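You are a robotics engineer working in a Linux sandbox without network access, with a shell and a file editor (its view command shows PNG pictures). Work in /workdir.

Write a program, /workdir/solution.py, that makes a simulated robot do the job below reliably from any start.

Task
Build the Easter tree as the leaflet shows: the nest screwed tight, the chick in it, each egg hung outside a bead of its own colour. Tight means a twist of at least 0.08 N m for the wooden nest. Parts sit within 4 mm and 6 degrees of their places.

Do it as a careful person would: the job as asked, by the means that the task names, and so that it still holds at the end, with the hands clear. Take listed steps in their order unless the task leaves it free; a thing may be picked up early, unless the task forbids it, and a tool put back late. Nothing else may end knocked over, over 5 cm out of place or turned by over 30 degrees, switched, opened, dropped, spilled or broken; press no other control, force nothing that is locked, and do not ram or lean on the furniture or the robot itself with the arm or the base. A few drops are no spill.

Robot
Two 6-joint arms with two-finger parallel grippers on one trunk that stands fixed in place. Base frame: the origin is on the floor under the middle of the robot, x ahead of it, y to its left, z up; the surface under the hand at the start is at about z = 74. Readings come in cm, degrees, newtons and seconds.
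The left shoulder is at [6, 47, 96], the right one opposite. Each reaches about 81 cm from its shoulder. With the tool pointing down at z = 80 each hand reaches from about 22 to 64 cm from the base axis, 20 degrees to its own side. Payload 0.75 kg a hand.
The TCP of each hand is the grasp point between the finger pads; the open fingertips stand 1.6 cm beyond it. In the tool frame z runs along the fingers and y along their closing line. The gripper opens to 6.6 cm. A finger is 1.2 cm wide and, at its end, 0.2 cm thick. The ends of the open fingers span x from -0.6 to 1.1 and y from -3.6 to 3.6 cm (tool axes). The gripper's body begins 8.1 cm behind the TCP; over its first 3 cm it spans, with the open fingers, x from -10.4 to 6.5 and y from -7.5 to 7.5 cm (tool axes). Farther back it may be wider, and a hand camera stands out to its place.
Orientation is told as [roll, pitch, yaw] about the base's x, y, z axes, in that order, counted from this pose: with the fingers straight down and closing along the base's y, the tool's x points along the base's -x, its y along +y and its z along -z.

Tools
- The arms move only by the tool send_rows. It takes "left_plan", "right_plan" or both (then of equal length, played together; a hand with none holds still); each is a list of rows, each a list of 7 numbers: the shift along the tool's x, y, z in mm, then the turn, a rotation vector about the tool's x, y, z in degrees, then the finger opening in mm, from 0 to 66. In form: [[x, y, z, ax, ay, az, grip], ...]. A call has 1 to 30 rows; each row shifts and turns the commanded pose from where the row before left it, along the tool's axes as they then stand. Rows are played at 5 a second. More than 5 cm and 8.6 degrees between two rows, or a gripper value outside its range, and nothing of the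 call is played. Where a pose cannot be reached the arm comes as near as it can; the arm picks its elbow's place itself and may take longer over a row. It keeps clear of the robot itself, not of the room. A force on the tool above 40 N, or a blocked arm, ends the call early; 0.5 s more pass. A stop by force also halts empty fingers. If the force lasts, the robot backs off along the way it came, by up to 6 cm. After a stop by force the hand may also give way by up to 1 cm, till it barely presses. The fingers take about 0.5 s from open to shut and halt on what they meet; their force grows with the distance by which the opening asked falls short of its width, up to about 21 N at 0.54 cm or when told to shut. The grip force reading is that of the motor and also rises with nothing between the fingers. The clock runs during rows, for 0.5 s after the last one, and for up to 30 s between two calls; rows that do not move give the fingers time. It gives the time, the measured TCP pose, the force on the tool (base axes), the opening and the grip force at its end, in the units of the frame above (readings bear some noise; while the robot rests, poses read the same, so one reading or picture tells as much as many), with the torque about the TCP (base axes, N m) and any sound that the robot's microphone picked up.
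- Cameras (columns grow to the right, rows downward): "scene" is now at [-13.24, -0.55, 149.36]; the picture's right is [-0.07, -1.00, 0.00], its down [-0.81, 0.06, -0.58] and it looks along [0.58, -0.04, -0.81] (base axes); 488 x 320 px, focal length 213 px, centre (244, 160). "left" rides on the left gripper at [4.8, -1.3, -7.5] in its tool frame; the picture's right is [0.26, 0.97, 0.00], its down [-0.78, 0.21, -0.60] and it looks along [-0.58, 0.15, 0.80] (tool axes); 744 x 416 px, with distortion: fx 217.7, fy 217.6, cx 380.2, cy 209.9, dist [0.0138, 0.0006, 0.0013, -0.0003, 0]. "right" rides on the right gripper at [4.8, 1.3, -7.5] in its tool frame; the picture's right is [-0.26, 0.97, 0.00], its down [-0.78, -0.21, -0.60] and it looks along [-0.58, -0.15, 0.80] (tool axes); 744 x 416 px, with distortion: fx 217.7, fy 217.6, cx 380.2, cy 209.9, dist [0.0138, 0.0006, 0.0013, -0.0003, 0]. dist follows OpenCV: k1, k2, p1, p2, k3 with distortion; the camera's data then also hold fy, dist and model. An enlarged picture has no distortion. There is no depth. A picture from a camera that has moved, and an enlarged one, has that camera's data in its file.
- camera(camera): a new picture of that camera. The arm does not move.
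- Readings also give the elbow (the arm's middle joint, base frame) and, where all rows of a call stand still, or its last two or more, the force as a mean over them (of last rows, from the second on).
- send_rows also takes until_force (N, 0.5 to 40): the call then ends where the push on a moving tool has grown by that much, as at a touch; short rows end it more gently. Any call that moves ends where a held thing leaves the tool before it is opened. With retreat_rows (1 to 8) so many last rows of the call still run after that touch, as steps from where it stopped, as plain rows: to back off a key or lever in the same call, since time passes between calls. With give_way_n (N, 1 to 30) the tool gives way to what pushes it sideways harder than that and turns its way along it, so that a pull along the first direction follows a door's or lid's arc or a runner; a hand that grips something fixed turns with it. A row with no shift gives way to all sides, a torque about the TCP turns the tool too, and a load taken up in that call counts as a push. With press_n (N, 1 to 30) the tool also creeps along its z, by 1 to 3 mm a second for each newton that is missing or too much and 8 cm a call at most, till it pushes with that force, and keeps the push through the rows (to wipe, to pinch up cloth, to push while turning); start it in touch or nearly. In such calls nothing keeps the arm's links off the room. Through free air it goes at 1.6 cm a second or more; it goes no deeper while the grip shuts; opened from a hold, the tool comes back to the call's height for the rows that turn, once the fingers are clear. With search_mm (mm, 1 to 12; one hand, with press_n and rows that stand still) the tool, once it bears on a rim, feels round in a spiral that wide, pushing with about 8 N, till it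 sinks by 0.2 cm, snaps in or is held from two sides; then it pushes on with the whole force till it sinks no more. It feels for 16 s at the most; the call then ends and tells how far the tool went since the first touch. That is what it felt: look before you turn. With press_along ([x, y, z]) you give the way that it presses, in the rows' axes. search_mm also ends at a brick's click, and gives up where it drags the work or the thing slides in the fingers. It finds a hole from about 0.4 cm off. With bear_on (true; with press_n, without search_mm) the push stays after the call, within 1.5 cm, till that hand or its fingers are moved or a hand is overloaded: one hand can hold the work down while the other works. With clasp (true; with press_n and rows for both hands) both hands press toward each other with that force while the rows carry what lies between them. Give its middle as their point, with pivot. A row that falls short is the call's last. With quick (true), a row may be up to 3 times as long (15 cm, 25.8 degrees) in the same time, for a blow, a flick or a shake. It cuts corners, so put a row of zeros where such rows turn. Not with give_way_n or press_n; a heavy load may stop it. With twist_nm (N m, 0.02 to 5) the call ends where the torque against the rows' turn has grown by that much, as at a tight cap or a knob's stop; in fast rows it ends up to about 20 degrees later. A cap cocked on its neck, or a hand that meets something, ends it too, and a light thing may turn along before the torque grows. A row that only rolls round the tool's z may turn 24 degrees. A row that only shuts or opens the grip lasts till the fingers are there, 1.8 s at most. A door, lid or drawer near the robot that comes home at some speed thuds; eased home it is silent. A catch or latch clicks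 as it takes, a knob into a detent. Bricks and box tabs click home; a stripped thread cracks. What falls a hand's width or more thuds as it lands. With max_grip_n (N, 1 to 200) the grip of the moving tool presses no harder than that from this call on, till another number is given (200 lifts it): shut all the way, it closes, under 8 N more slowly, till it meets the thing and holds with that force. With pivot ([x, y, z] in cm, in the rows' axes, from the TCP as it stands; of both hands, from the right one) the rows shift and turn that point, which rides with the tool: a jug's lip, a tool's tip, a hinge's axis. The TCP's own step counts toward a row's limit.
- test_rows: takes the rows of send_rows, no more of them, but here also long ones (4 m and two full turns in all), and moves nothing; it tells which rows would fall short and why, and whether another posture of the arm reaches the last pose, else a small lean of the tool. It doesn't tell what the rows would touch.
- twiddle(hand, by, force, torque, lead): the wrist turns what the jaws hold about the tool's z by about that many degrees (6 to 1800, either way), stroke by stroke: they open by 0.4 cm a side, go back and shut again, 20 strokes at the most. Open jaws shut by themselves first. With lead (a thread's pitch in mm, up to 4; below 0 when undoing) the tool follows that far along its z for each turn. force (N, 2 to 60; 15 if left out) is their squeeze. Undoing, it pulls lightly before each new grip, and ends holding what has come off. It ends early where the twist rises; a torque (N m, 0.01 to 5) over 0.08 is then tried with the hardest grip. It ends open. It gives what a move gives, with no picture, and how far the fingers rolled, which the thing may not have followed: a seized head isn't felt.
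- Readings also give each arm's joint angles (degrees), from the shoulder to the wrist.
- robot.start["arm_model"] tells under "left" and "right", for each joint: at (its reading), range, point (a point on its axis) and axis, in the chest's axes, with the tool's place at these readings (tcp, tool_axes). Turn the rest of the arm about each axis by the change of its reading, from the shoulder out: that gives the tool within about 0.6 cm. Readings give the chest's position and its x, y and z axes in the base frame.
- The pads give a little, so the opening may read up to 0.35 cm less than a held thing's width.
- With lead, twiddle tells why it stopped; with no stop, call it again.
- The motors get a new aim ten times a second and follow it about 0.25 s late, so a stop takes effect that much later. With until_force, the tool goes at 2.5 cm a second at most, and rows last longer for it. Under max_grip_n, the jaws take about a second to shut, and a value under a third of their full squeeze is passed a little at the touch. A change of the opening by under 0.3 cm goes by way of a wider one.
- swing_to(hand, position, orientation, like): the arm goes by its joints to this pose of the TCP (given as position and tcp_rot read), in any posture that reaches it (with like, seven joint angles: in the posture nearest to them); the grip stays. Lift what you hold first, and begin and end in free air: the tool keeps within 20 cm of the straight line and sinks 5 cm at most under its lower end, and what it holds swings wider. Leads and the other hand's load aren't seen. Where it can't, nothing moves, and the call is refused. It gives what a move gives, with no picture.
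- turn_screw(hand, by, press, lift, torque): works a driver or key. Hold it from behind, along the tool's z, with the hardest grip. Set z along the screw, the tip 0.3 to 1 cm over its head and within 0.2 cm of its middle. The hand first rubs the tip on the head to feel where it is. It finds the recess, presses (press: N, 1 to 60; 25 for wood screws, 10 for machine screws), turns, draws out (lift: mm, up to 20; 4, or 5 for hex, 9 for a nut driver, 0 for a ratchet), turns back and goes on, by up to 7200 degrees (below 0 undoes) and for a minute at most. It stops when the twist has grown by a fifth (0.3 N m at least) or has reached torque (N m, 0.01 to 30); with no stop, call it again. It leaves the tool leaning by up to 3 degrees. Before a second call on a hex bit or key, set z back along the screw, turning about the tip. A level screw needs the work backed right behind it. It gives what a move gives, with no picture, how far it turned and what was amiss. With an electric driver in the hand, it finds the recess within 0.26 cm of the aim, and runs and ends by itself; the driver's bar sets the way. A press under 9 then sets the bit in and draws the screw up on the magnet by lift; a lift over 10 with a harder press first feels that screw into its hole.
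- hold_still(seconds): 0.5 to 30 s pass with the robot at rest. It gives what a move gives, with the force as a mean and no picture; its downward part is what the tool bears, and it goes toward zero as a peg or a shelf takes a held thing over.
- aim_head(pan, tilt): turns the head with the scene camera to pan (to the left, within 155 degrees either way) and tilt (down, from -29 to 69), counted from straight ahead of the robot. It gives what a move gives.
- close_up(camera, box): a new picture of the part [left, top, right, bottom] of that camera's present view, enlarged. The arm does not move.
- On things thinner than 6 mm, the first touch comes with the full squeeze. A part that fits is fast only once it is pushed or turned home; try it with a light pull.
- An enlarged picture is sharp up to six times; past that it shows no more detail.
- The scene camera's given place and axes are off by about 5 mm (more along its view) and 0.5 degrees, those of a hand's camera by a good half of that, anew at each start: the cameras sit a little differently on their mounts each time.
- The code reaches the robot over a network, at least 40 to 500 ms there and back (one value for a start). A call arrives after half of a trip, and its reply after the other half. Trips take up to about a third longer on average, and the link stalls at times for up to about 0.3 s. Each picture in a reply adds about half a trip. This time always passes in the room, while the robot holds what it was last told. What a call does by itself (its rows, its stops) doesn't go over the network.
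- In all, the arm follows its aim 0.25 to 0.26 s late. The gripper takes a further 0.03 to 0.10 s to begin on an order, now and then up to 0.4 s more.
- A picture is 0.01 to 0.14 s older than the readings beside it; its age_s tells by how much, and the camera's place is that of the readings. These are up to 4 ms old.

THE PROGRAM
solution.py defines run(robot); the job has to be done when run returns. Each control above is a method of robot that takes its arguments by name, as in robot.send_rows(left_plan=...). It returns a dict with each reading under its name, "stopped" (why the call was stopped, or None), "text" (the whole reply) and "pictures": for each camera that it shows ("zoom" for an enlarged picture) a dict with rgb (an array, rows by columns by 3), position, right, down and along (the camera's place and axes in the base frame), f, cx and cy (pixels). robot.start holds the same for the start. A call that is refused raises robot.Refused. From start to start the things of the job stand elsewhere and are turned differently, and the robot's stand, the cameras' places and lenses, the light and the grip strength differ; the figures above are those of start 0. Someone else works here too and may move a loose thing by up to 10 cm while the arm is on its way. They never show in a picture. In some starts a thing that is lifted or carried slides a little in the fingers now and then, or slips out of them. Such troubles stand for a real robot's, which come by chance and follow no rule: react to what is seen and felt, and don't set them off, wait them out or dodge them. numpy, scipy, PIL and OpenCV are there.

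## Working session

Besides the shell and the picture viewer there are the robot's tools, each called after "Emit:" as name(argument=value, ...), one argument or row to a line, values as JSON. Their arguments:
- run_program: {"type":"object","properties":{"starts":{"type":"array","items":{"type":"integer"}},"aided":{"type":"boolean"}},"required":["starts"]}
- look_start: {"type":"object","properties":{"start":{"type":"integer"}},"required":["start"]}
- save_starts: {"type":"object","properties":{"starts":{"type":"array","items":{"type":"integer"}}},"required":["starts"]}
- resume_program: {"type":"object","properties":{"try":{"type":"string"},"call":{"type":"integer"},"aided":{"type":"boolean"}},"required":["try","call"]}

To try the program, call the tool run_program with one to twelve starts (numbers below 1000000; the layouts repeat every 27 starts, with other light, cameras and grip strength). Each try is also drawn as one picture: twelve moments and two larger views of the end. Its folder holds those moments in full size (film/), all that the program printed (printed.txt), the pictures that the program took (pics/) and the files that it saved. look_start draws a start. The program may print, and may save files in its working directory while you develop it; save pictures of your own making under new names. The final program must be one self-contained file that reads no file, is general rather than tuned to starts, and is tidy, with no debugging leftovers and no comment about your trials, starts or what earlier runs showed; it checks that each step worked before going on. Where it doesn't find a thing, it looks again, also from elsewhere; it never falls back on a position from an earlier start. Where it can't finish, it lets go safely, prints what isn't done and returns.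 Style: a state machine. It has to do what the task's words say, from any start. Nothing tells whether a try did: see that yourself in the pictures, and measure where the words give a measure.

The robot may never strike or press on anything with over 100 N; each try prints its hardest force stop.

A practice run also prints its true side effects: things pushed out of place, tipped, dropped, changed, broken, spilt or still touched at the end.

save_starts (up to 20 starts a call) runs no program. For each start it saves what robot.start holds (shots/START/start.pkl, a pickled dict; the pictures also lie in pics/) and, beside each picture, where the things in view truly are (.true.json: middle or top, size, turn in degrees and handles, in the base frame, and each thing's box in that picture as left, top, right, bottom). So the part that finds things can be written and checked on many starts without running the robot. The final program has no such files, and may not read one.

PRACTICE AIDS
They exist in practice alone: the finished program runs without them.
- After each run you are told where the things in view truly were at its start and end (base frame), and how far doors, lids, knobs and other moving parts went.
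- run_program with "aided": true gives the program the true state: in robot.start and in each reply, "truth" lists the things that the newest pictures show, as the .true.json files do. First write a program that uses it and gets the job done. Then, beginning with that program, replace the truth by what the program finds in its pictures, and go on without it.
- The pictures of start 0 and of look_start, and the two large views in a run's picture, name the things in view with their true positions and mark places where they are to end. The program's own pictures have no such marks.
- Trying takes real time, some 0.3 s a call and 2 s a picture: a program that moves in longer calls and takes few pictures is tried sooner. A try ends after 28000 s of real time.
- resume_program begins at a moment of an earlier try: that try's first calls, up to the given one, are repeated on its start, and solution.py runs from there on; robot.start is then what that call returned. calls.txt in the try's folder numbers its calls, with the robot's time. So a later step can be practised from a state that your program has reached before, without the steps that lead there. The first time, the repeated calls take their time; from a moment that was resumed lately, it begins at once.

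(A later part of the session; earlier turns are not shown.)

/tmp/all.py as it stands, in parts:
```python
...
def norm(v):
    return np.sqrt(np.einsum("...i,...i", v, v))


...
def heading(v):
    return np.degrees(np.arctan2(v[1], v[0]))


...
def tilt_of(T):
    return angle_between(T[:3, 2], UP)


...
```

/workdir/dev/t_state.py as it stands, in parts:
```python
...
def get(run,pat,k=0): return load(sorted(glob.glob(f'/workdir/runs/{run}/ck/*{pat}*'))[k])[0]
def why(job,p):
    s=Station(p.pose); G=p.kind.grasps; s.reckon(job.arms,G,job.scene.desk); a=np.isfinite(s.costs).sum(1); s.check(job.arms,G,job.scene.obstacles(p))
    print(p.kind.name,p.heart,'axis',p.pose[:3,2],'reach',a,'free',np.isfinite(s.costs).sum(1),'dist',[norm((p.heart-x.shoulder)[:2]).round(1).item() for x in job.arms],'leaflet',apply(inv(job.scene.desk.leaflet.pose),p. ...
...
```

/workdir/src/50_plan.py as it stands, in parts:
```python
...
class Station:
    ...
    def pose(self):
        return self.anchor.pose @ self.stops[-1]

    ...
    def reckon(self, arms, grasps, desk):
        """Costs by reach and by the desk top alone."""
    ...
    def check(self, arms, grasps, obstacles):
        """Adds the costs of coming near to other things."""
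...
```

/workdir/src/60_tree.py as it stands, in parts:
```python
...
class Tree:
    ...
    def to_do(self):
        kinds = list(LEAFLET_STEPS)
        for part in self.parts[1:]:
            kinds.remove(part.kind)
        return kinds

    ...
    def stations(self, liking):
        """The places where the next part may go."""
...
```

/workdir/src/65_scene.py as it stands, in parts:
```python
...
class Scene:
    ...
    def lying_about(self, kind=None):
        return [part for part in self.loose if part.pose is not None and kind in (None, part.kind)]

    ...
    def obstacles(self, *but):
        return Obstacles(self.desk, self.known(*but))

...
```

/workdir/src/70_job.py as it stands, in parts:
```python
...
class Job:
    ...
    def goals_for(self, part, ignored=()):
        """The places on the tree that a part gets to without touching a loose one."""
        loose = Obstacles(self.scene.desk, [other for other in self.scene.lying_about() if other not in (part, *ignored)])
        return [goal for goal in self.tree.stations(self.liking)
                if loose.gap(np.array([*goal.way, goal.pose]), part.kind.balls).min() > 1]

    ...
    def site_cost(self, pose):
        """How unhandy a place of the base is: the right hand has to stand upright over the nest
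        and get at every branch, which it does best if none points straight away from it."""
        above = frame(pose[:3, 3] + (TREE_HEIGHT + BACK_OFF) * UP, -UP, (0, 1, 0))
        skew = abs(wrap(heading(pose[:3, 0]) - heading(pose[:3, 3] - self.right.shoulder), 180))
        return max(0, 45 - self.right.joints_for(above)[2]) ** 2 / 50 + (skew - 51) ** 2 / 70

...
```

```bash
cd /workdir && for r in 15 19 26; do echo == $r; grep -h "APPROACH\|MAKE_ROOM\|SHUFFLE\|SEARCH\|!!" runs/034_start$r/log.txt | cut -c1-150 | tail -42 | head -30; done
```

```text
== 15
684 MAKE_ROOM t=1170 cpu=107 
684 SHUFFLE t=1170 cpu=108 
684 APPROACH t=1170 cpu=108 left chick at [72. 20.] t102 w3.0 p-45 tool h-10 t45 -> set_down [55. 23.] t102 tool h-70 t45
711 MAKE_ROOM t=1212 cpu=112 
711 SHUFFLE t=1212 cpu=112 
711 APPROACH t=1212 cpu=113 left chick at [55. 21.] t102 w3.0 p25 tool h-70 t24 -> set_down [42. 17.] t102 tool h-130 t24
738 MAKE_ROOM t=1253 cpu=117 
738 SHUFFLE t=1253 cpu=117 
738 APPROACH t=1253 cpu=117 left chick at [41. 15.] t102 w3.0 p25 tool h49 t24 -> set_down [56. 19.] t102 tool h-70 t24
767 MAKE_ROOM t=1304 cpu=122 
767 SHUFFLE t=1304 cpu=123 
767 APPROACH t=1304 cpu=123 left chick at [55. 21.] t102 w3.0 p25 tool h-70 t24 -> set_down [40. 23.] t102 tool h49 t24
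794 MAKE_ROOM t=1353 cpu=128 
794 SHUFFLE t=1353 cpu=128 
794 APPROACH t=1353 cpu=129 left chick at [39. 21.] t102 w3.0 p25 tool h49 t24 -> set_down [56. 19.] t102 tool h-70 t24
825 MAKE_ROOM t=1409 cpu=134 
825 SHUFFLE t=1409 cpu=135 
825 APPROACH t=1409 cpu=135 left chick at [55. 21.] t102 w3.0 p25 tool h-70 t25 -> set_down [40. 23.] t102 tool h49 t25
852 MAKE_ROOM t=1457 cpu=140 
852 SHUFFLE t=1457 cpu=140 
852 APPROACH t=1457 cpu=141 left chick at [39. 21.] t102 w3.0 p25 tool h49 t24 -> set_down [56. 19.] t102 tool h-70 t24
879 MAKE_ROOM t=1506 cpu=145 
879 SHUFFLE t=1506 cpu=146 
879 APPROACH t=1506 cpu=146 left chick at [55. 21.] t102 w3.0 p25 tool h-70 t24 -> set_down [40. 23.] t102 tool h49 t24
909 MAKE_ROOM t=1559 cpu=151 
909 SHUFFLE t=1559 cpu=151 
909 APPROACH t=1559 cpu=151 left chick at [39. 21.] t102 w3.0 p25 tool h49 t25 -> set_down [56. 19.] t102 tool h-70 t25
937 MAKE_ROOM t=1610 cpu=157 
937 SHUFFLE t=1610 cpu=157 
937 APPROACH t=1610 cpu=158 left chick at [55. 21.] t102 w3.0 p25 tool h-70 t25 -> set_down [40. 23.] t102 tool h49 t25
== 19
568 MAKE_ROOM t=714 cpu=80 
568 SHUFFLE t=714 cpu=80 
568 APPROACH t=714 cpu=80 left nest at [55. 12.] t0 w4.5 p-45 tool h-80 t44 -> set_down [50. 26.] t0 tool h-80 t44
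597 MAKE_ROOM t=749 cpu=84 
597 SHUFFLE t=749 cpu=84 
597 APPROACH t=749 cpu=84 left nest at [50. 26.] t0 w4.5 p0 tool h0 t0 -> set_down [44. 12.] t0 tool h0 t0
625 MAKE_ROOM t=786 cpu=88 
625 SHUFFLE t=786 cpu=88 
625 APPROACH t=786 cpu=89 left nest at [44. 12.] t0 w4.5 p0 tool h0 t0 -> set_down [50. 26.] t0 tool h0 t0
655 MAKE_ROOM t=826 cpu=92 
655 SHUFFLE t=826 cpu=92 
655 APPROACH t=826 cpu=93 left nest at [50. 26.] t0 w4.5 p0 tool h0 t0 -> set_down [44. 12.] t0 tool h0 t0
685 MAKE_ROOM t=866 cpu=96 
685 SHUFFLE t=866 cpu=97 
685 APPROACH t=866 cpu=97 left nest at [44. 12.] t0 w4.5 p0 tool h0 t0 -> set_down [50. 26.] t0 tool h0 t0
716 MAKE_ROOM t=907 cpu=100 
716 SHUFFLE t=907 cpu=101 
716 APPROACH t=907 cpu=101 left nest at [50. 26.] t0 w4.5 p0 tool h0 t0 -> set_down [44. 12.] t0 tool h0 t0
744 MAKE_ROOM t=944 cpu=104 
744 SHUFFLE t=944 cpu=105 
744 APPROACH t=944 cpu=105 left nest at [44. 12.] t0 w4.5 p0 tool h0 t0 -> set_down [50. 26.] t0 tool h0 t0
775 MAKE_ROOM t=985 cpu=108 
775 SHUFFLE t=985 cpu=108 
775 APPROACH t=985 cpu=109 left nest at [50. 26.] t0 w4.5 p0 tool h0 t0 -> set_down [44. 12.] t0 tool h0 t0
805 MAKE_ROOM t=1024 cpu=111 
805 SHUFFLE t=1024 cpu=112 
805 APPROACH t=1024 cpu=112 left nest at [44. 12.] t0 w4.5 p0 tool h0 t0 -> set_down [50. 26.] t0 tool h0 t0
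835 MAKE_ROOM t=1063 cpu=115 
835 SHUFFLE t=1063 cpu=115 
835 APPROACH t=1063 cpu=115 left nest at [50. 26.] t0 w4.5 p0 tool h0 t0 -> set_down [44. 12.] t0 tool h0 t0
== 26
374 MAKE_ROOM t=487 cpu=64 
374 SHUFFLE t=487 cpu=64 
374 SEARCH t=487 cpu=64 
381 MAKE_ROOM t=498 cpu=65 
381 SHUFFLE t=498 cpu=66 
381 SEARCH t=498 cpu=66 
387 MAKE_ROOM t=503 cpu=67 
387 SHUFFLE t=503 cpu=67 
387 SEARCH t=503 cpu=67 
393 MAKE_ROOM t=508 cpu=68 
393 SHUFFLE t=508 cpu=68 
393 SEARCH t=508 cpu=69 
399 MAKE_ROOM t=512 cpu=70 
399 SHUFFLE t=512 cpu=70 
399 SEARCH t=512 cpu=70 
405 MAKE_ROOM t=517 cpu=71 
405 SHUFFLE t=517 cpu=71 
405 SEARCH t=517 cpu=71 
411 MAKE_ROOM t=522 cpu=72 
411 SHUFFLE t=522 cpu=73 
411 SEARCH t=522 cpu=73 
417 MAKE_ROOM t=527 cpu=74 
417 SHUFFLE t=527 cpu=74 
417 SEARCH t=527 cpu=74 
423 MAKE_ROOM t=532 cpu=75 
423 SHUFFLE t=532 cpu=75 
423 SEARCH t=532 cpu=75 
429 MAKE_ROOM t=537 cpu=76 
429 SHUFFLE t=537 cpu=77 
429 SEARCH t=537 cpu=77 
```

```bash
cd /workdir && cat src/50_plan.py src/65_scene.py; cat dev/t_state.py
```

```text
# ---------------------------------------------------------------- planning

BACK_OFF, LIFT = 7.0, 4.0


@functools.cache
def hand_balls():
    return HAND.cover(0.9) + [0, 0, 0, 0.2]


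@functools.cache
def finger_balls():
    root, tip = (Shape([Wedge(sections)], step=0.12) for sections in (FINGER[:3], FINGER[2:]))
    end = [(x, 0.05, 1.5, 0.25) for x in (-0.05, 0.32, 0.7)]
    return np.vstack([root.cover(0.55), tip.cover(0.27), end])


def jaws_balls(opening):
    one = finger_balls() + [0, opening / 2, 0, 0]
    return np.vstack([one, one * [1, -1, 1, 1]])


def carried(poses, points):
    """Points of a frame for each of many poses of it."""
    return points[:, :3] @ np.swapaxes(poses[..., :3, :3], -1, -2) + poses[..., None, :3, 3]


def platform_gap(arm, q):
    """How far an arm keeps from the platform that it stands on."""
    (elbows, tools), balls = arm.chain(q), hand_balls()
    forearm = np.linspace(tools[:, :3, 3] - arm.TOOL * tools[:, :3, 2], elbows, 5)
    return np.minimum((PLATFORM.distance(carried(tools, balls)) - balls[:, 3]).min(-1) - 0.7,
                      PLATFORM.distance(forearm).min(0) - 7)


class Obstacles:
    """Tells how far an arm keeps from some things and from the desk."""

    FAR = 2.5

    def __init__(self, desk, things):
        self.desk = desk
        things = [*things, desk.leaflet, Thing(RACK_BLOCKS, desk.pose), Thing(SURROUNDINGS, desk.pose)]
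        self.points = cKDTree(np.vstack([apply(thing.pose, thing.shape.skin) for thing in things]),
                              leafsize=32, compact_nodes=False, balanced_tree=False)

    def gap(self, poses, balls):
        distances = self.points.query(carried(poses, balls), distance_upper_bound=balls[:, 3].max() + self.FAR)[0]
        return np.minimum((distances - balls[:, 3]).min(-1), self.FAR)

    def height(self, poses, balls):
        centres = carried(poses, balls)
        return (centres[..., 2] - balls[:, 3] - self.desk.ground(centres)).min(-1)

    def headroom(self, part):
        """How high to lift a part: less than usual where something is above it."""
        heights = np.linspace(1, LIFT, 7)
        gaps = self.gap(np.array([raised(part.pose, height) for height in heights]), part.kind.balls)
        return heights[np.argmax(np.minimum(np.minimum(gaps, heights), 1.5) + heights / 8)]

    def arm_gap(self, arm, q, opening):
        tools, elbows = arm.tool_at(q), arm.chain(q)[0]
        wrists = tools[:, :3, 3] - arm.TOOL * tools[:, :3, 2]
        forearm = self.points.query(np.linspace(wrists, elbows, 9), distance_upper_bound=9)[0].min(0) - 6
        return np.min([self.gap(tools, jaws_balls(opening)) + 0.15, self.gap(tools, hand_balls()), forearm,
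                       self.height(tools, hand_balls()), wrists[:, 2] - MAT_TOP - 5, platform_gap(arm, q)], 0)

    def route(self, arm, goal, cargo=None):
        """Joint angles of a short free way to a goal; cargo is balls in the tool frame."""
        balls = jaws_balls(arm.opening) if cargo is None else cargo

        def gaps(q):
            tools = arm.tool_at(q)
            return np.min([self.arm_gap(arm, q, max(arm.width, arm.opening)), self.gap(tools, balls),
                           self.height(tools, balls)], 0)

        for scattered, margin in ((0, 1.5), (30, 1.5), (30, 1.5), (60, 1.2), (60, 0.9), (60, 0.6)):
            nodes = waypoints(arm, goal, scattered)
            way = shortest_way(arm, np.vstack([arm.q, goal, nodes[gaps(nodes) > margin + 0.5]]), gaps, margin)
            if way is not None:
                return way
        raise Setback(f"no free way for the {arm.side} arm")


def waypoints(arm, goal, scattered):
    """Joint angles round the straight way to a goal: drawn back, swung aside, raised and scattered."""
    random = np.random.default_rng()
    straight = np.linspace(arm.q, goal, 4)
    nodes = [straight + share * (arm.rest - straight) * [0, 1, 1, 1, 1, 0] for share in (0.25, 0.5, 0.75, 1)]
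    nodes += [some[::3] + [swing, 0, 0, 0, 0, 0] for some in (straight, nodes[1], nodes[3]) for swing in (-18, -7, 7, 18)]
    tools = [raised(arm.tool_at(straight), height) for height in (4, 9, 16)]
    tools.append(arm.tool_at(straight) @ shift(0, 0, -5))
    tools += [shift(*3 * level(way) + height * UP) @ arm.tool_at(straight[::3]) for way, height in grid(SQUARE, (1, 14))]
    for spread in (2.5, 6, 12):
        shares = np.clip(random.uniform(-0.5, 1.5, (scattered, 1)), 0, 1)
        tools.append(arm.tool_at(arm.q + shares * (goal - arm.q)))
        tools[-1][:, :3, 3] += spread * (random.normal(size=(scattered, 3)) * [1, 1, 0.6] + UP)
    nodes = np.vstack(nodes + [arm.joints_for(np.vstack(tools))])
    return nodes[arm.room(nodes) > 0]


def shortest_way(arm, nodes, gaps, margin):
    """A way from the first node to the second that keeps a margin, or near its ends gains it.
    Legs are checked as they are needed."""
    margins, gain = np.minimum(gaps(nodes) - 0.2 / margin, margin), margin ** 2 / 18
    places = arm.tool_at(nodes)[:, :3, 3]
    lengths = norm(places[:, None] - places) + 0.2 * norm(nodes[:, None] - nodes) + 3
    costs, free = lengths.copy(), set()
    for _ in range(500):
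        before = dijkstra(costs, indices=0, return_predecessors=True)[1]
        if before[1] < 0:
            break
        way = [1]
        while way[0]:
            way.insert(0, before[way[0]])
        for a, b in sorted(set(zip(way, way[1:])) - free):
            count = int(lengths[a, b] / 1.5) + 2
            along, q = np.linspace(0, lengths[a, b], count), np.linspace(nodes[a], nodes[b], count)
            needed = np.minimum(np.minimum(margins[a] + gain * along, margins[b] + gain * along[::-1]), margin)
            if np.any(gaps(q[::5]) < needed[::5]) or np.any(gaps(q) < needed):
                costs[a, b] = costs[b, a] = 0
                costs[:, [a, b]] += 2 * (costs[:, [a, b]] > 0)
                break
            free.add((a, b))
        else:
            return nodes[way[1:]]
    return None


class Station:
    """A place for a part, the poses on its way there, and what each arm's grasps cost at it."""

    def __init__(self, pose, way=None, cost=0.0, action="set_down", liking=None, anchor=Thing(None, np.eye(4))):
        self.cost, self.action, self.liking, self.anchor = cost, action, liking, anchor
        self.stops = inv(anchor.pose) @ np.array([*(way or [raised(pose, LIFT)]), pose])
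        self.costs, self.checked = None, False

    @property
    def pose(self):
        return self.anchor.pose @ self.stops[-1]

    @property
    def way(self):
        return list(self.anchor.pose @ self.stops[:-1])

    def reckon(self, arms, grasps, desk):
        """Costs by reach and by the desk top alone."""
        holds = np.array([grasp.tool for grasp in grasps])
        tools = self.pose @ holds
        tips = np.tile(grid((-0.19, 0.84), (-0.5, 0.5), [1.61], [1]), (len(grasps), 1, 1))
        tips[..., 1] *= [[grasp.opening] for grasp in grasps]
        tips = tips @ np.swapaxes(tools[:, :3], 1, 2)
        fits = ((tips[..., 2] - desk.ground(tips, 0.2)).min(1) > -0.1) & (tools[:, 2, 2] < 0.1)
        self.costs, self.checked = np.full((len(arms), len(grasps)), np.inf), False
        for costs, arm in zip(self.costs, arms):
            some = np.flatnonzero(fits)
            room = np.full(len(some), 90.0)
            for poses in (tools, tools @ shift(0, 0, -BACK_OFF), self.way[0] @ holds):
                room = np.minimum(room, arm.room(arm.joints_for(poses[some])))
                some, room = some[room > 0], room[room > 0]
            costs[some] = self.cost + 1 + 1.2 * np.exp(-room / 7)
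            costs[some] += [grasps[k].cost / 2 for k in some]
            if self.liking:
                costs[some] += [self.liking(arm, grasps[k], tools[k]) for k in some]

    def check(self, arms, grasps, obstacles):
        """Adds the costs of coming near to other things."""
        self.checked = True
        holds = np.array([grasp.tool for grasp in grasps])
        widths = np.array([(grasp.opening, grasp.width) for grasp in grasps])
        for (costs, arm), (opening, shut) in itertools.product(zip(self.costs, arms), np.unique(widths, axis=0)):
            some = np.flatnonzero(np.isfinite(costs) & (widths[:, 0] == opening))
            gap, before = np.full(len(some), obstacles.FAR), costs.copy()
            costs[some] = np.inf
            stops = [(self.pose, back, opening) for back in (0, 0.6, 1.5, 3, 5, BACK_OFF)]
            for pose, back, width in stops + [(pose, 0, shut) for pose in self.way]:
                if len(some):
                    q = arm.joints_for(pose @ holds[some] @ shift(0, 0, -back))
                    gap = np.minimum(gap, obstacles.arm_gap(arm, q, width))
                    some, gap = some[gap > 0], gap[gap > 0]
            costs[some] = before[some] + 5 * np.exp(-gap / 0.3)


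def next_move(arms, grasps, start, spots, goals, obstacles):
    """The first of the cheapest moves from the start to a goal, by way of spots where need be:
    the arm, the grasp and the station to go to. None if there is no such chain."""
    stations = goals + spots
    for station in [start] + stations:
        station.reckon(arms, grasps, obstacles.desk)
    start.check(arms, grasps, obstacles)
    while stations:
        costs = np.array([station.costs.ravel() for station in stations])
        ahead = np.r_[np.zeros(len(goals)), np.full(len(spots), np.inf)]
        for _ in range(4):
            ahead[len(goals):] = (costs + (costs + ahead[:, None]).min(0)).min(1)[len(goals):]
        held = costs + ahead[:, None]
        chain, here = [], start
        while here not in goals:
            totals = here.costs.ravel() + held.min(0)
            if np.isinf(totals.min()) or len(chain) > 6:
                return None
            here = stations[held[:, totals.argmin()].argmin()]
            arm, grasp = divmod(totals.argmin(), len(grasps))
            chain.append((arms[arm], grasps[grasp], here))
        unchecked = [station for *_, station in chain if not station.checked]
        if not unchecked:
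            return chain[0]
        for station in unchecked:
            station.check(arms, grasps, obstacles)
    return None


# ---------------------------------------------------------------- where everything is


class Scene:
    """What the robot knows of the desk, the tree and the loose parts, and how it looks at them."""

    def __init__(self, robot):
        self.robot = robot
        robot.aim_head(pan=-5, tilt=52)
        self.head = View(robot.camera(camera="scene")["pictures"]["scene"])
        view = panorama(robot, self.head, grid((22, 80), (-78, 50), (TABLE, TABLE + 6)))
        self.tree, self.loose = Tree(), [Part(kind) for kind in LEAFLET_STEPS]
        self.desk = Desk(view, self.tree.base)
        self.head.pose = view.pose

    def known(self, *but):
        return [part for part in self.tree.parts + self.loose if part.pose is not None and part not in but]

    def lying_about(self, kind=None):
        return [part for part in self.loose if part.pose is not None and kind in (None, part.kind)]

    def missing(self):
        return sorted((part for part in self.loose if part.pose is None), key=lambda part: part.kind.colour == "wood")

    def doubt(self, kind, where=lambda spot: True):
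        """Forgets the parts that may have been mistaken for one of a kind, or it for them."""
        for part in self.lying_about():
            if part.kind.colour == kind.colour and part.kind is not kind and where(part.heart):
                part.lose()

    def obstacles(self, *but):
        return Obstacles(self.desk, self.known(*but))

    def view_of(self, part, view):
        """A view without what stands between its camera and a part."""
        eye = view.pose[:3, 3]
        return view.behind([other for other in self.known(part, self.tree.base)
                            if part is self.tree.base or norm(other.heart - eye) < norm(part.heart - eye)])

    def survey(self):
        view = panorama(self.robot, self.head, apply(self.desk.pose, grid((-21, 32), (-58, 54), (0, 6))))
        self.track_tree(view)
        for part in self.tree.parts[len(self.tree.stack):]:
            if self.has_gone(part, view):
                self.tree.parts.remove(part)
                self.loose.append(part)
                part.lose()
        for part in self.lying_about():
            if self.has_gone(part, view):
                part.lose()
        self.desk.find(view, self.missing(), self.known())

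    def has_gone(self, part, view):
        """Whether a picture shows that a part is not where it was."""
        free, cover = self.view_of(part, view), view.silhouette([part])
        if not cover.any() or free.hidden[cover].mean() > 0.5:
            return False
        share = view.coloured(part.kind.colour)[cover & ~free.hidden].mean()
        seen = self.desk.refine(free, Part(part.kind, part.pose), thorough=False)
        if part in self.tree.parts:
            return share < 0.15 and seen.support < 0.35
        return (self.desk.in_work_area(part.heart[None], view.pose[:3, 3])[0] and
                (share < 0.33 or seen.support < 0.4 or norm(seen.heart - part.heart) > 0.6))

    def look_at_tree(self, arm):
        points = apply(self.tree.base.pose, grid((-12, 12), (-12, 12), (0, 24)))
        self.track_tree(close_up(self.robot, "scene", self.head, points).behind(arm.body(), 4))

    def track_tree(self, view):
        tree, base = self.tree, Part(FOOT, self.tree.base.pose)
        if base.pose is None or self.desk.refine(self.view_of(tree.base, view), base, 0.8, False).support < 0.35:
            base.pose = None
            self.desk.find(view, [base], [])
            if base.pose is None:
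                raise Setback("the base is not in view")
        if tree.base.pose is None:
            tree.base.pose = base.pose
        moved = offset(tree.base.pose, base.pose)[:2]
        tree.place(tree.swayed(np.r_[moved, 0, 0, 0]))
        tree.straighten()
        views = {part: self.view_of(part, view) for part in tree.stack}
        for part in tree.branches + ([tree.spigot] if norm(moved) > 1 else []):
            most = part.kind.period / 2 if norm(moved) > 1 else 22
            part.pose = part.pose @ turn(0, 0, max(
                np.arange(-most, most), key=lambda yaw: views[part].slide(
                    part.shape, part.pose @ turn(0, 0, yaw), np.zeros((1, 3)), 3)[0] - 0.08 * abs(yaw) / most))

        def scene(x):
            poses = tree.swayed(x, tree.branches)
            return [(free, part.shape, inv(view.pose) @ poses[part]) for part, free in views.items()]

        fit = Fit(scene, [0.3, 0.3, 0.5, 0.01, 0.01] + [0.05, 0.05, 2] * len(tree.branches), 0.4)
        tree.place(tree.swayed(fit.x, tree.branches))

    def orient(self, arm, doubt=1.0, covers=()):
        """Finds the true pose of a hand from the fixed things that its camera shows."""
        base, desk, tool = self.tree.base, self.desk, arm.tool
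        view = arm.picture().behind([*self.known(base), *covers])
        marks = [(view.behind([base, desk.racks]), desk.mat), (view, desk.racks), (view, base)]

        def scene(x):
            camera = inv(nudged(tool, x) @ arm.mount)
            return [(free, mark.shape, camera @ mark.pose) for free, mark in marks]

        spread = np.repeat([0.25 * doubt ** 0.5, 0.4 * doubt ** 0.85], 3)
        fit = Fit.best(scene, spread, 0.8 * doubt ** 0.4, 0.7 if doubt == 1 else 0.9)
        if fit.support > 0.58 and fit.count > 50:
            arm.calibrate(nudged(tool, fit.x), fit.information)
            return True
        return False

    def locate(self, arm, part, point, reach, thorough=False):
        """Where a hand's camera, enlarged on a point of a resting part, sees that part."""
        points = apply(part.pose, part.shape.skin)
        view = self.view_of(part, arm.picture(points[norm(points - apply(part.pose, point)) < 8], 1.5))
        seen = self.desk.refine(view, Part(part.kind, part.pose), reach, False, 0.2)
        if thorough and seen.support < 0.6:
            self.desk.refine(view, seen, reach, True, 0.2)
        if thorough and seen.support < 0.6 and len(part.kind.rests) > 1:
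            guesses = self.desk.guesses(view, part.kind, 4, lambda spots: norm((spots - part.heart)[:, :2]) < 3)
            seen = max([seen] + [self.desk.refine(view, guess, give=0.2) for guess in guesses],
                       key=lambda option: option.merit)
        if thorough and any(self.desk.refine(view, Part(other.kind, seen.pose), reach, False, 0.2).merit > seen.merit
                            for other in self.loose if other.kind.resembles(part.kind)):
            seen.support = 0.0
        if part.kind is FOOT:
            seen.pose = slid(part.pose, offset(part.pose, seen.pose)[[0, 1, 5]])
        spun = rotvec(inv(part.pose) @ seen.pose)[2]
        seen.pose = seen.pose @ turn(0, 0, -spun if part.kind is BOWL else wrap(spun, part.kind.period) - spun)
        return seen

    def spots(self, part, shun=()):
        """Free places to set a part down: near it, where both arms reach, and near the right arm.
        It may stand there, lie as it does now or, if it is upside down, lie on its side."""
        desk, kind = self.desk, part.kind
        things = [*self.known(part), *shun, desk.racks, desk.leaflet]
        taken = cKDTree(np.vstack([apply(thing.pose, thing.shape.skin)[:, :2] for thing in things]))
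        points = apply(desk.pose, grid(np.arange(-11, 14, 2), np.arange(-35, 36, 2), [0]))
        room = np.minimum(taken.query(points[:, :2])[0], 8)
        chosen = []
        for anchor in (part.heart[:2], (42, 0), (42, -32)):
            order = np.argsort(0.3 * norm(points[:, :2] - anchor) - room)
            chosen += list(thinned(points[order][room[order] > 3.4], 4.5)[:3])
        rests = [kind.resting(kind.rests[0], yaw) for yaw in range(0, 1 if kind is BOWL else kind.period, 30)]
        leanings = [part.pose] if tilt_of(part.pose) > 60 else []
        if tilt_of(part.pose) > 135:
            leanings += [turn(85, 0, 0) @ turn(0, 0, spun) for spun in range(0, 360, 45)]
        for pose in leanings:
            lying = shift(*-apply(pose, kind.heart)) @ pose
            lying = raised(lying, -apply(lying, kind.shape.skin)[:, 2].min())
            rests += [turn(0, 0, yaw) @ lying for yaw in range(0, 360, 30)]
        poses = [shift(*point) @ rest for point in thinned(np.array(chosen), 3) for rest in rests]
        return [Station(pose, cost=norm(pose[:3, 3] - part.heart) / 150 + max(40 - pose[0, 3], 0) / 30) for pose in poses
                if taken.query(apply(pose, kind.balls[:, :3])[:, :2])[0].min() > 2
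                and desk.beyond_mat(apply(pose, kind.balls[:, :3])).max() < 0]


import sys; sys.path.insert(0,'/workdir/dev')
from offline import *
def get(run,pat,k=0): return load(sorted(glob.glob(f'/workdir/runs/{run}/ck/*{pat}*'))[k])[0]
def why(job,p):
    s=Station(p.pose); G=p.kind.grasps; s.reckon(job.arms,G,job.scene.desk); a=np.isfinite(s.costs).sum(1); s.check(job.arms,G,job.scene.obstacles(p))
    print(p.kind.name,p.heart,'axis',p.pose[:3,2],'reach',a,'free',np.isfinite(s.costs).sum(1),'dist',[norm((p.heart-x.shoulder)[:2]).round(1).item() for x in job.arms],'leaflet',apply(inv(job.scene.desk.leaflet.pose),p.heart))
def plan(job,st=None):
    for p in job.scene.loose: p.__dict__.setdefault('last_seen',None)
    t=time.time(); s=st or job.choose
    while s.__name__ not in('approach','search','finish'): s=s(); print(s.__name__,end=' ')
    T=job.station.pose@job.grasp.tool; T0=job.part.pose@job.grasp.tool
    print(job.arm.side,job.part.kind.name,'op%.1f p%d tool h%d t%d -> %s %s t%d tool h%d t%d'%(job.grasp.opening,job.grasp.pitch,heading(T0[:3,2]),180-tilt_of(T0),job.station.action,np.round(job.station.pose[:2,3]),tilt_of(job.station.pose),heading(T[:3,2]),180-tilt_of(T)),job.arm.joints_for(T0).round(),round(time.time()-t,1))
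```

```bash
cd /workdir && cat src/60_tree.py; cat > /tmp/a.py <<'E'
import sys; sys.path.insert(0,'/workdir/dev')
from t_state import *
for run in ('034_start15','034_start19','034_start26'):
    job=get(run,'make_room',0); sc=job.scene; kind=job.tree.to_do[0]; p=sc.lying_about(kind)[0]
    print(run,kind.name,'base',job.tree.base.pose[:3,3],heading(job.tree.base.pose[:3,0]),'site',job.site_cost(job.tree.base.pose), 'dist',norm((job.tree.base.pose[:3,3]-job.right.shoulder)[:2]))
    print([ (x.kind.name,round(tilt_of(x.pose),1)) for x in job.tree.parts])
    why(job,p)
    G=job.tree.stations(job.liking); print('goals',len(G),len(job.goals_for(p)))
    for g in G[:8]:
        g.reckon(job.arms,kind.grasps,sc.desk); a=np.isfinite(g.costs).sum(1); g.check(job.arms,kind.grasps,sc.obstacles(p)); print('  ',g.pose[:3,3],a,np.isfinite(g.costs).sum(1))
E
python3 /tmp/a.py
```

```text
# ---------------------------------------------------------------- the tree

LEAFLET_STEPS = [LONG_TRUNK, BRANCHES["pink"], SHORT_TRUNK, BRANCHES["blue"], SHORT_TRUNK, BRANCHES["yellow"],
                 STUDDED_TRUNK, BRANCHES["purple"], BOWL, BIRD] + [egg for egg in EGGS.values() for _ in range(2)]


class Tree:
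    """The base and the parts that are on it, in the leaflet's order."""

    def __init__(self):
        self.base = Part(FOOT)
        self.parts = [self.base]

    @property
    def to_do(self):
        kinds = list(LEAFLET_STEPS)
        for part in self.parts[1:]:
            kinds.remove(part.kind)
        return kinds

    @property
    def stack(self):
        return [part for part in self.parts if part.kind.rise]

    @property
    def branches(self):
        return [part for part in self.parts if isinstance(part.kind, Branch)]

    @property
    def spigot(self):
        """The part that has the topmost peg."""
        return next(part for part in self.parts[::-1] if part is self.base or isinstance(part.kind, Trunk))

    def branch_for(self, egg):
        return next(part for part in self.parts if part.kind is BRANCHES[egg.colour])

    def landmarks(self):
        """The branches and the parts that the next one is to touch."""
        return [part for part in self.stack[1:] if part in self.branches + self.parts[-2:]]

    def swayed(self, x, loose=()):
        """The poses after the base has slid and turned by x[:3], what is on it has leant by x[3:5],
        and each loose part has slid and turned within its play by three numbers more."""
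        foot = raised(self.base.pose, FOOT.rise)
        change = nudged(foot, np.r_[x[:2], 0, x[3:5], x[2]]) @ inv(foot)
        poses = {part: slid(part.pose, x) if part is self.base else change @ part.pose for part in self.parts}
        poses.update({part: slid(poses[part], play) for part, play in zip(loose, np.reshape(x[5:], (-1, 3)))})
        return poses

    def place(self, poses):
        for part in self.parts:
            part.pose = self.hanging(part) if isinstance(part.kind, Egg) else poses.get(part, part.pose)

    def straighten(self):
        """The stack stands straight when nothing touches it."""
        centre, poses = np.r_[self.base.pose[:2, 3], MAT_TOP], {}
        for part in self.parts:
            poses[part] = shift(*centre) @ turn(0, 0, heading(part.pose[:3, 0]))
            centre += part.kind.rise * UP
        self.place(poses)

    def mouth(self):
        """How far the topmost square peg stands above the place of the next part."""
        spigot, top = self.spigot, self.stack[-1]
        return spigot.pose[2, 3] + spigot.shape.solids[1].high[2] - top.pose[2, 3] - top.kind.rise

    def stations(self, liking):
        """The places where the next part may go."""
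        kind, top = self.to_do[0], self.stack[-1]
        if isinstance(kind, Egg):
            return self.hooks(kind, liking)
        anchor, yaws, clear = top if kind is BIRD else self.spigot, ROUND, 3.2
        seat = raised(anchor.pose, top.pose[2, 3] + top.kind.rise - anchor.pose[2, 3])
        if isinstance(kind, Trunk):
            yaws = SQUARE
        elif isinstance(kind, Branch):
            wanted = heading(self.branches[-1].pose[:3, 1] if self.branches else self.base.pose[:3, 0])
            yaws = [yaw for yaw in SQUARE if abs(wrap(heading(seat[:3, 0]) + yaw - wanted, 180)) < 45]
            clear = top.kind.top - top.kind.rise + 1.6
        action = "screw" if kind is BOWL else "nestle" if kind is BIRD else "seat"
        poses = [seat @ turn(0, 0, yaw) for yaw in yaws]
        return [Station(pose, [raised(pose, clear)], 0, action, liking, anchor) for pose in poses]

    def hooks(self, kind, liking):
        """Ways to lead an egg's ring over a free tip of its branch, down to just outside the bead."""
        branch, stations = self.branch_for(kind), []
        for side in (0, 180):
            end = branch.pose @ turn(0, 0, side) @ shift(branch.kind.half, 0, 0)
            if all(norm(part.heart - end[:3, 3]) > 6 for part in self.parts if part.kind is kind):
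                for flip, swing in itertools.product((0, 180), (0, -20, 20)):
                    hanging = turn(swing, 0, 0) @ turn(0, -12, 0) @ turn(0, 0, flip) @ shift(0, 0, -RING_HEIGHT)
                    way = [end @ shift(x, 0, z) @ hanging for x, z in ((1.6, 2.2), (-0.3, 1.85), (-2.1, 0.6))]
                    stations.append(Station(way[-1], way[:-1], abs(swing) / 60, "hang", liking, branch))
        return stations

    def hanging(self, egg):
        """The pose in which an egg comes to rest on the hook next to it."""
        branch = self.branch_for(egg.kind)
        out = np.sign(apply(inv(branch.pose), egg.heart)[0]) * (branch.kind.half - 2.3)
        yaw = 0 if branch.pose[:3, 0] @ egg.pose[:3, 0] > 0 else 180
        return branch.pose @ shift(out, 0, ROD_HEIGHT - 0.65 - RING_HEIGHT) @ turn(0, 0, yaw)


034_start15 chick base [ 45.75 -21.85  74.6 ] 162.13395832299875 site 0.009263942041622961 dist 47.03750391599956
[('base', np.float64(0.0)), ('long trunk piece', np.float64(0.0)), ('longest branch', np.float64(0.0)), ('short trunk piece', np.float64(0.0)), ('long branch', np.float64(0.0)), ('short trunk piece', np.float64(0.0)), ('short branch', np.float64(0.0)), ('studded trunk piece', np.float64(0.0)), ('shortest branch', np.float64(0.0)), ('nest', np.float64(0.0))]
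chick [71.67 20.1  75.2 ] axis [ 0.98 -0.01 -0.21] reach [0 0] free [0 0] dist [93.9, 71.0] leaflet [-1.15 30.95  0.77]
goals 24 24
   [ 45.75 -21.85  99.72] [100   0] [100   0]
   [ 45.75 -21.85  99.72] [102   0] [100   0]
   [ 45.75 -21.85  99.72] [102   0] [101   0]
   [ 45.75 -21.85  99.72] [100   0] [99  0]
   [ 45.75 -21.85  99.72] [92  0] [91  0]
   [ 45.75 -21.85  99.72] [80  0] [79  0]
   [ 45.75 -21.85  99.72] [77  0] [76  0]
   [ 45.75 -21.85  99.72] [77  0] [75  0]
034_start19 shortest branch base [ 42.19 -13.35  74.6 ] 171.92242823586503 site 0.6349365560292632 dist 49.42114770204376
[('base', np.float64(0.0)), ('long trunk piece', np.float64(0.0)), ('longest branch', np.float64(0.0)), ('short trunk piece', np.float64(0.0)), ('long branch', np.float64(0.0)), ('short trunk piece', np.float64(0.0)), ('short branch', np.float64(0.0)), ('studded trunk piece', np.float64(0.0))]
shortest branch [ 34.55 -21.99  75.2 ] axis [ 0. -0.  1.] reach [45  0] free [0 0] dist [38.0, 74.7] leaflet [-27.83 -13.16 -12.24]
goals 2 2
   [ 42.19 -13.35  97.1 ] [29  0] [29  0]
   [ 42.19 -13.35  97.1 ] [29  0] [29  0]
034_start26 short branch base [ 38.23 -12.04  74.6 ] 175.78366194012804 site 0.6097232024025243 dist 47.54908390371945
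[('base', np.float64(0.0)), ('long trunk piece', np.float64(0.0)), ('longest branch', np.float64(0.0)), ('short trunk piece', np.float64(0.0)), ('long branch', np.float64(0.0)), ('short trunk piece', np.float64(0.0))]
short branch [42.96 12.25 75.2 ] axis [-0. -0.  1.] reach [ 0 40] free [ 0 34] dist [69.8, 50.7] leaflet [-25.67  16.93 -11.19]
goals 2 2
   [ 38.23 -12.04  92.5 ] [38  0] [38  0]
   [ 38.23 -12.04  92.5 ] [38  0] [38  0]
```

```bash
cd /workdir && cat src/15_parts.py; grep -h "APPROACH\|MAKE_ROOM\|!!" runs/034_start19/log.txt | cut -c1-150 | head -24;  grep -h "APPROACH\|MAKE_ROOM\|!!" runs/034_start26/log.txt | cut -c1-150 | head -12; grep -h "APPROACH\|!!" runs/034_start15/log.txt | cut -c1-150 | sed -n 1,19p
```

```text
# ---------------------------------------------------------------- the kit and the hand

TABLE, MAT_TOP = 74.0, 74.6
MAT_HALF = np.array([16.5, 39.0])
PEG, TRUNK_RADIUS, HUB = 1.4, 1.6, 1.2
RING_HEIGHT, ROD_HEIGHT, BEAD = 5.07, 0.6, 3.22
RACK_HOLES = [(x, -18 - 5.4 * k) for x in (3.5, 11.5) for k in range(4)]

MAT = Shape([Box((*-MAT_HALF, -0.001), (*MAT_HALF, 0))], step=1.0)
RACKS = Shape([Box((x - 1.9, -36.2, 0), (x + 1.9, -16, 1.3)) for x in (3.5, 11.5)],
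              [cylinder(1.3, 0, 1.3, rims=(1,), at=hole) for hole in RACK_HOLES], step=0.7)
RACK_BLOCKS = Shape(RACKS.solids, step=0.15)
LEAFLET = Shape([Box((0, -21, 0), (0.001, 21, 29.7))], step=1.0)
BASE = Shape([Lathe([(7, 0), (7.04, 1.7), (6.54, 2.2)], rims=(0, 1, 2)), square(PEG, 2.2, 3.76)])


def trunk_shape(shoulder, top, *stud):
    return Shape([cylinder(TRUNK_RADIUS, 0.03, shoulder - 0.03), square(PEG, shoulder - 0.03, top - 0.04), *stud],
                 [square(1.5, 0.03, 1.8)], step=0.16)


def branch_shape(half):
    solids = [cylinder(TRUNK_RADIUS, 0.04, HUB - 0.04)]
    for way in (1, -1):
        knee, tip = (way * (half - 2.05), 0, ROD_HEIGHT), (way * (half - 0.35), 0, 1.85)
        solids += [Rod((way * 1.5, 0, ROD_HEIGHT), knee, 0.3), Rod(knee, tip, 0.3), Ball(tip, 0.3),
                   Ball((way * (half - BEAD), 0, ROD_HEIGHT), 0.55)]
    return Shape(solids, [square(1.46, 0.04, HUB - 0.04)])


NEST = Shape([Lathe([(1.25, 0), (1.72, 0.65), (2.03, 1.25), (2.1, 1.8), (2.03, 2.38)])],
             [cylinder(1.6, 1.3, 2.38, rims=(1,))], step=0.2)
CHICK = Shape([Ball((0, 0, 1.1), (1.4, 1.4, 1.5)), Ball((0.17, 0, 3.28), 1.03), cylinder(0.95, 0, 0.01, rims=(0,)),
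               Rod((1.1, 0, 3.24), (1.7, 0, 3.18), 0.38, taper=1),
               *(Ball((-0.11, 1.27 * side, 1.57), (0.78, 0.23, 0.55)) for side in (1, -1)),
               *(Ball((1.0, 0.49 * side, 3.62), 0.13) for side in (1, -1))],
              [square(6, -1, 0)], step=0.16)
EGG = Shape([Ball((0, 0, 2.03), (1.5, 1.5, 2.05), taper=0.09, bands=(1.25, 1.6, 2.26, 2.59)),
             Hoop(RING_HEIGHT, 1.04, 0.09)], step=0.16)

FINGER = [(-8.1, -2.3, 2.3, 0.5, 2.9), (-5.2, -3.0, 2.8, 0.6, 2.7),
          (-1.5, -1.28, 1.42, 0.31, 1.6), (1.61, -0.19, 0.835, 0.0, 0.06)]
HAND = Shape([Box((-3.4, -7.5, -10.8), (2.5, 7.5, -8.1)), Box((-11.2, -2.4, -14), (-6, 2.4, -9.3)),
              Box((-7, -1.5, -13.3), (-3, 1.5, -10.5)), cylinder(3.5, -21, -10.5),
              Rod((2, 0, -8.8), (4.6, 0, -8.2), 1.0), Rod((5.4, -1.45, -8), (5.4, 1.45, -8), 1.15)], step=0.4)
PLATFORM = Box((-24, -60.5, 0), (18, 60.5, 83.3))
SURROUNDINGS = Shape([Box((-20, -61, -1), (45, -60, 50)), Box((44, -61, -1), (45, 60, 50)),
                      Box((36, -60, -1), (45, -35, 16)), Box((-16, 56, -1), (14, 75, 2)),
                      Box((14, 56, -1), (30, 75, 28))], step=0.8)


@functools.lru_cache(64)
def fingers_shape(opening, sections=4):
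    """Both fingers from their roots up to a section; only the last piece has edges."""
    half = opening / 2
    return Shape([Wedge([(z, x0, x1, half + y0, half + y1) for z, x0, x1, y0, y1 in FINGER[:sections]]),
                  Wedge([(z, x0, x1, -half - y1, -half - y0) for z, x0, x1, y0, y1 in FINGER[:sections]])], step=0.1)


class Grasp:
    """A way to hold a part: the tool's pose in the part's frame, the width held and a cost."""

    def __init__(self, point, width, azimuth, pitch, depth, cost=0.0, spare=1.2, aside=0.28):
        approach = apply(turn(*pitch * level(azimuth)), -UP)
        self.tool = frame(point, approach, level(azimuth)) @ shift(-aside, 0, -depth)
        self.point, self.width, self.pitch, self.cost = np.array(point, float), width, pitch, cost
        self.opening, self.firm = width + spare, True


class Kind:
    """A sort of part. Its heart is the middle of its body; it looks the same after a turn by
    its period; each rest is a tilt in which it can lie, with the heart's height. Each hold is
    a point, the width there, azimuths, pitches, the place along the fingers and a cost."""

    def __init__(self, name, shape, colour, heart, period, rests, holds, rise=0.0):
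        self.name, self.shape, self.colour, self.period, self.rise = name, shape, colour, period, rise
        self.heart, self.rests, self.holds = heart * UP, [(0, heart), *rests], holds

    def resting(self, rest, yaw):
        tilt, height = rest
        return shift(0, 0, height) @ turn(0, 0, yaw) @ turn(0, tilt, 0) @ shift(*-self.heart)

    def resembles(self, other):
        return other is not self and other.colour == self.colour and type(other) is type(self)

    def balls(self):
        return self.shape.cover(0.35)

    def grasps(self):
        grasps = [Grasp(point, width, azimuth, pitch, *rest) for point, width, azimuths, pitches, *rest
                  in self.holds for azimuth in azimuths for pitch in pitches]
        return [grasp for grasp in grasps
                if HAND.distance(apply(inv(grasp.tool), self.shape.skin[::3])).min() > 0.5 and
                fingers_shape(grasp.opening).distance(apply(inv(grasp.tool), self.shape.skin)).min() > 0.2]


ROUND, SQUARE = range(0, 360, 15), range(0, 360, 90)


def up_to(pitch):
    return range(-pitch, pitch + 1, 15)


def sideways(skew):
    return [side + angle for side in (90, 270) for angle in up_to(skew)]


class Trunk(Kind):
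    def __init__(self, name, shoulder, top, *stud):
        holds = [(min(shoulder - 1.2, 3.6) * UP, 3.2, ROUND, up_to(120), 0.8, 0.2)]
        if not stud:
            holds.append(((shoulder + 1.4) * UP, PEG, SQUARE, up_to(60), 0.9))
        super().__init__(name, trunk_shape(shoulder, top, *stud), "wood", shoulder / 2, 90, [(90, 1.6)], holds)
        self.rise, self.top = shoulder, self.shape.creases[:, 2].max()


class Branch(Kind):
    def __init__(self, name, half):
        across = sideways(30)
        super().__init__(name, branch_shape(half), "green", HUB / 2, 180, [],
                         [(0.7 * UP, 3.2, across, [0], 1.1), (0.7 * UP, 3.2, across, [-15, 15], 1.25, 0.1),
                          (0.7 * UP, 3.2, across, [-30, 30], 1.35, 0.3)])
        self.rise, self.half = HUB, half


class Egg(Kind):
    def __init__(self, colour):
        super().__init__(colour + " egg", EGG, colour, 2.0, 180, [(94, 1.5)],
                         [(1.75 * UP, 3.0, ROUND, up_to(135), 0.85),
                          (1.85 * UP, 3.0, ROUND, up_to(120), 1.25, 1.5, 0.8)])


FOOT = Kind("base", BASE, "green", 1.0, 90, [], [(3.2 * UP, PEG, SQUARE, up_to(30), 1.15)], rise=2.2)
LONG_TRUNK, SHORT_TRUNK = Trunk("long trunk piece", 6.5, 9.3), Trunk("short trunk piece", 3.4, 6.2)
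STUDDED_TRUNK = Trunk("studded trunk piece", 3.4, 4.55, cylinder(0.28, 4.5, 5.4, rims=(1,)))
BRANCHES = {"pink": Branch("longest branch", 13.85), "blue": Branch("long branch", 11.85),
            "yellow": Branch("short branch", 9.45), "purple": Branch("shortest branch", 7.45)}
BOWL = Kind("nest", NEST, "wood", 1.2, 360, [(180, 1.2)],
            [(1.75 * UP, 4.2, ROUND, [0], 0.6, 0.0, 1.2, 0.0), (1.75 * UP, 4.2, ROUND, up_to(60), 0.85, 0.1),
             (1.4 * UP, 4.1, ROUND, range(75, 286, 10), 0.85, 0.4)], rise=1.42)
BIRD = Kind("chick", CHICK, "yellow", 2.0, 360, [(102, 1.2)],
            [((0.17, 0, 3.28), 2.06, sideways(45), up_to(105), 0.9)])
EGGS = {colour: Egg(colour) for colour in BRANCHES}


65 APPROACH t=110 cpu=36 right base at [47. -7.] t0 w1.4 p-15 tool h45 t14 -> slide [ 43. -14.] t0 tool h80 t14
88 APPROACH t=141 cpu=38 right pink egg at [ 53. -25.] t1 w3.0 p15 tool h73 t15 -> set_down [ 38. -34.] t0 tool h-165 t14
119 APPROACH t=178 cpu=41 left long trunk piece at [47. 32.] t0 w1.4 p30 tool h96 t29 -> set_down [42.  0.] t0 tool h0 t30
148 APPROACH t=214 cpu=43 right long trunk piece at [42.  0.] t0 w1.4 p-45 tool h0 t45 -> seat [ 42. -13.] t0 tool h81 t45
210 APPROACH t=281 cpu=45 right longest branch at [28.  8.] t0 w3.2 p-15 tool h105 t15 -> seat [ 42. -13.] t0 tool h-174 t14
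247 APPROACH t=320 cpu=47 right short trunk piece at [43.  7.] t0 w1.4 p-45 tool h25 t45 -> seat [ 42. -13.] t0 tool h81 t44
290 APPROACH t=369 cpu=49 right long branch at [ 28. -22.] t0 w3.2 p-15 tool h119 t15 -> seat [ 42. -13.] t0 tool h109 t14
323 APPROACH t=403 cpu=52 left short trunk piece at [60. 34.] t91 w3.2 p-120 tool h58 t30 -> set_down [45.  7.] t91 tool h-121 t30
354 APPROACH t=445 cpu=55 right short trunk piece at [44.  6.] t91 w1.4 p-60 tool h15 t33 -> seat [ 42. -13.] t0 tool h81 t59
396 APPROACH t=499 cpu=59 right short branch at [34.  8.] t0 w3.2 p-15 tool h60 t15 -> seat [ 42. -13.] t0 tool h141 t14
430 APPROACH t=537 cpu=63 left studded trunk piece at [42. 21.] t0 w3.2 p-15 tool h-96 t15 -> set_down [38.  4.] t0 tool h-90 t14
459 APPROACH t=572 cpu=65 right studded trunk piece at [38.  4.] t0 w3.2 p-45 tool h15 t45 -> seat [ 42. -13.] t0 tool h96 t44
499 MAKE_ROOM t=622 cpu=70 
499 APPROACH t=622 cpu=72 right yellow egg at [ 32. -38.] t0 w3.0 p15 tool h113 t15 -> set_down [36.  2.] t0 tool h29 t14
529 APPROACH t=668 cpu=75 right shortest branch at [ 35. -22.] t0 w3.2 p30 tool h75 t30 -> seat [ 42. -13.] t0 tool h66 t29
568 MAKE_ROOM t=714 cpu=80 
568 APPROACH t=714 cpu=80 left nest at [55. 12.] t0 w4.5 p-45 tool h-80 t44 -> set_down [50. 26.] t0 tool h-80 t44
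597 MAKE_ROOM t=749 cpu=84 
597 APPROACH t=749 cpu=84 left nest at [50. 26.] t0 w4.5 p0 tool h0 t0 -> set_down [44. 12.] t0 tool h0 t0
625 MAKE_ROOM t=786 cpu=88 
625 APPROACH t=786 cpu=89 left nest at [44. 12.] t0 w4.5 p0 tool h0 t0 -> set_down [50. 26.] t0 tool h0 t0
655 MAKE_ROOM t=826 cpu=92 
655 APPROACH t=826 cpu=93 left nest at [50. 26.] t0 w4.5 p0 tool h0 t0 -> set_down [44. 12.] t0 tool h0 t0
685 MAKE_ROOM t=866 cpu=96 
63 APPROACH t=110 cpu=43 right base at [ 51. -12.] t0 w1.4 p-15 tool h46 t14 -> slide [ 38. -11.] t0 tool h86 t14
86 APPROACH t=147 cpu=45 left long trunk piece at [44. 32.] t0 w1.4 p-45 tool h31 t44 -> set_down [42. -1.] t0 tool h0 t45
114 APPROACH t=182 cpu=47 right long trunk piece at [42. -1.] t0 w1.4 p-45 tool h90 t45 -> seat [ 38. -12.] t0 tool h85 t45
146 APPROACH t=218 cpu=48 right longest branch at [35. 15.] t1 w3.2 p-30 tool h58 t31 -> seat [ 38. -12.] t0 tool h145 t30
182 APPROACH t=255 cpu=51 left short trunk piece at [51. 16.] t0 w1.4 p-30 tool h24 t30 -> set_down [34.  9.] t0 tool h29 t30
210 APPROACH t=290 cpu=52 right short trunk piece at [34.  9.] t0 w1.4 p-45 tool h29 t45 -> seat [ 38. -12.] t0 tool h84 t45
261 APPROACH t=348 cpu=55 right long branch at [ 32. -30.] t1 w3.2 p-15 tool h-65 t14 -> seat [ 38. -12.] t0 tool h115 t14
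297 APPROACH t=393 cpu=58 left short trunk piece at [42. 26.] t3 w1.4 p-15 tool h87 t13 -> set_down [34.  7.] t0 tool h-60 t14
324 APPROACH t=428 cpu=60 right short trunk piece at [34.  7.] t0 w1.4 p-45 tool h29 t45 -> seat [ 38. -12.] t0 tool h85 t45
374 MAKE_ROOM t=487 cpu=64 
381 MAKE_ROOM t=498 cpu=65 
387 MAKE_ROOM t=503 cpu=67 
63 APPROACH t=130 cpu=43 right shortest branch at [ 44. -27.] t0 w3.2 p0 tool h62 t0 -> set_down [ 44. -37.] t0 tool h0 t0
91 APPROACH t=174 cpu=49 right purple egg at [ 51. -26.] t0 w3.0 p-30 tool h-48 t29 -> set_down [ 62. -23.] t0 tool h-15 t30
119 APPROACH t=217 cpu=53 right base at [ 56. -12.] t0 w1.4 p-15 tool h45 t14 -> slide [ 46. -22.] t0 tool h70 t14
140 APPROACH t=254 cpu=55 right long trunk piece at [ 37. -12.] t0 w1.4 p-45 tool h98 t44 -> seat [ 46. -22.] t0 tool h71 t45
169 APPROACH t=296 cpu=57 right purple egg at [ 62. -23.] t0 w3.0 p-30 tool h59 t30 -> set_down [44.  1.] t0 tool h29 t30
195 APPROACH t=330 cpu=59 right longest branch at [36.  6.] t2 w3.2 p-15 tool h56 t15 -> seat [ 46. -22.] t0 tool h131 t14
229 APPROACH t=380 cpu=61 right short trunk piece at [44.  9.] t0 w1.4 p-45 tool h29 t45 -> seat [ 46. -22.] t0 tool h70 t45
261 APPROACH t=425 cpu=63 right long branch at [ 38. -27.] t0 w3.2 p-15 tool h74 t15 -> seat [ 46. -22.] t0 tool h55 t14
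292 APPROACH t=467 cpu=66 left short trunk piece at [44. 18.] t0 w1.4 p-15 tool h30 t15 -> set_down [41. 11.] t0 tool h29 t14
322 APPROACH t=508 cpu=68 right short trunk piece at [41. 11.] t0 w1.4 p-45 tool h29 t45 -> seat [ 46. -22.] t0 tool h71 t44
363 APPROACH t=569 cpu=72 left short branch at [58.  6.] t0 w3.2 p-30 tool h-36 t30 -> set_down [41. 11.] t0 tool h-120 t30
391 APPROACH t=612 cpu=74 right short branch at [41. 11.] t0 w3.2 p-30 tool h45 t30 -> seat [ 46. -22.] t0 tool h146 t29
433 APPROACH t=675 cpu=79 left studded trunk piece at [46. 32.] t0 w3.2 p-15 tool h63 t15 -> set_down [41. 11.] t0 tool h29 t14
462 APPROACH t=718 cpu=82 right studded trunk piece at [41. 11.] t0 w3.2 p-45 tool h29 t45 -> seat [ 46. -22.] t0 tool h69 t44
496 APPROACH t=772 cpu=85 right shortest branch at [ 44. -37.] t0 w3.2 p30 tool h134 t30 -> seat [ 46. -22.] t0 tool h85 t30
527 APPROACH t=818 cpu=89 left nest at [46. 25.] t1 w4.2 p30 tool h-106 t30 -> set_down [40. -7.] t0 tool h-105 t30
554 APPROACH t=857 cpu=92 right nest at [40. -7.] t0 w4.2 p0 tool h0 t0 -> screw [ 46. -22.] t0 tool h-106 t0
684 APPROACH t=1170 cpu=108 left chick at [72. 20.] t102 w3.0 p-45 tool h-10 t45 -> set_down [55. 23.] t102 tool h-70 t45
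711 APPROACH t=1212 cpu=113 left chick at [55. 21.] t102 w3.0 p25 tool h-70 t24 -> set_down [42. 17.] t102 tool h-130 t24
```

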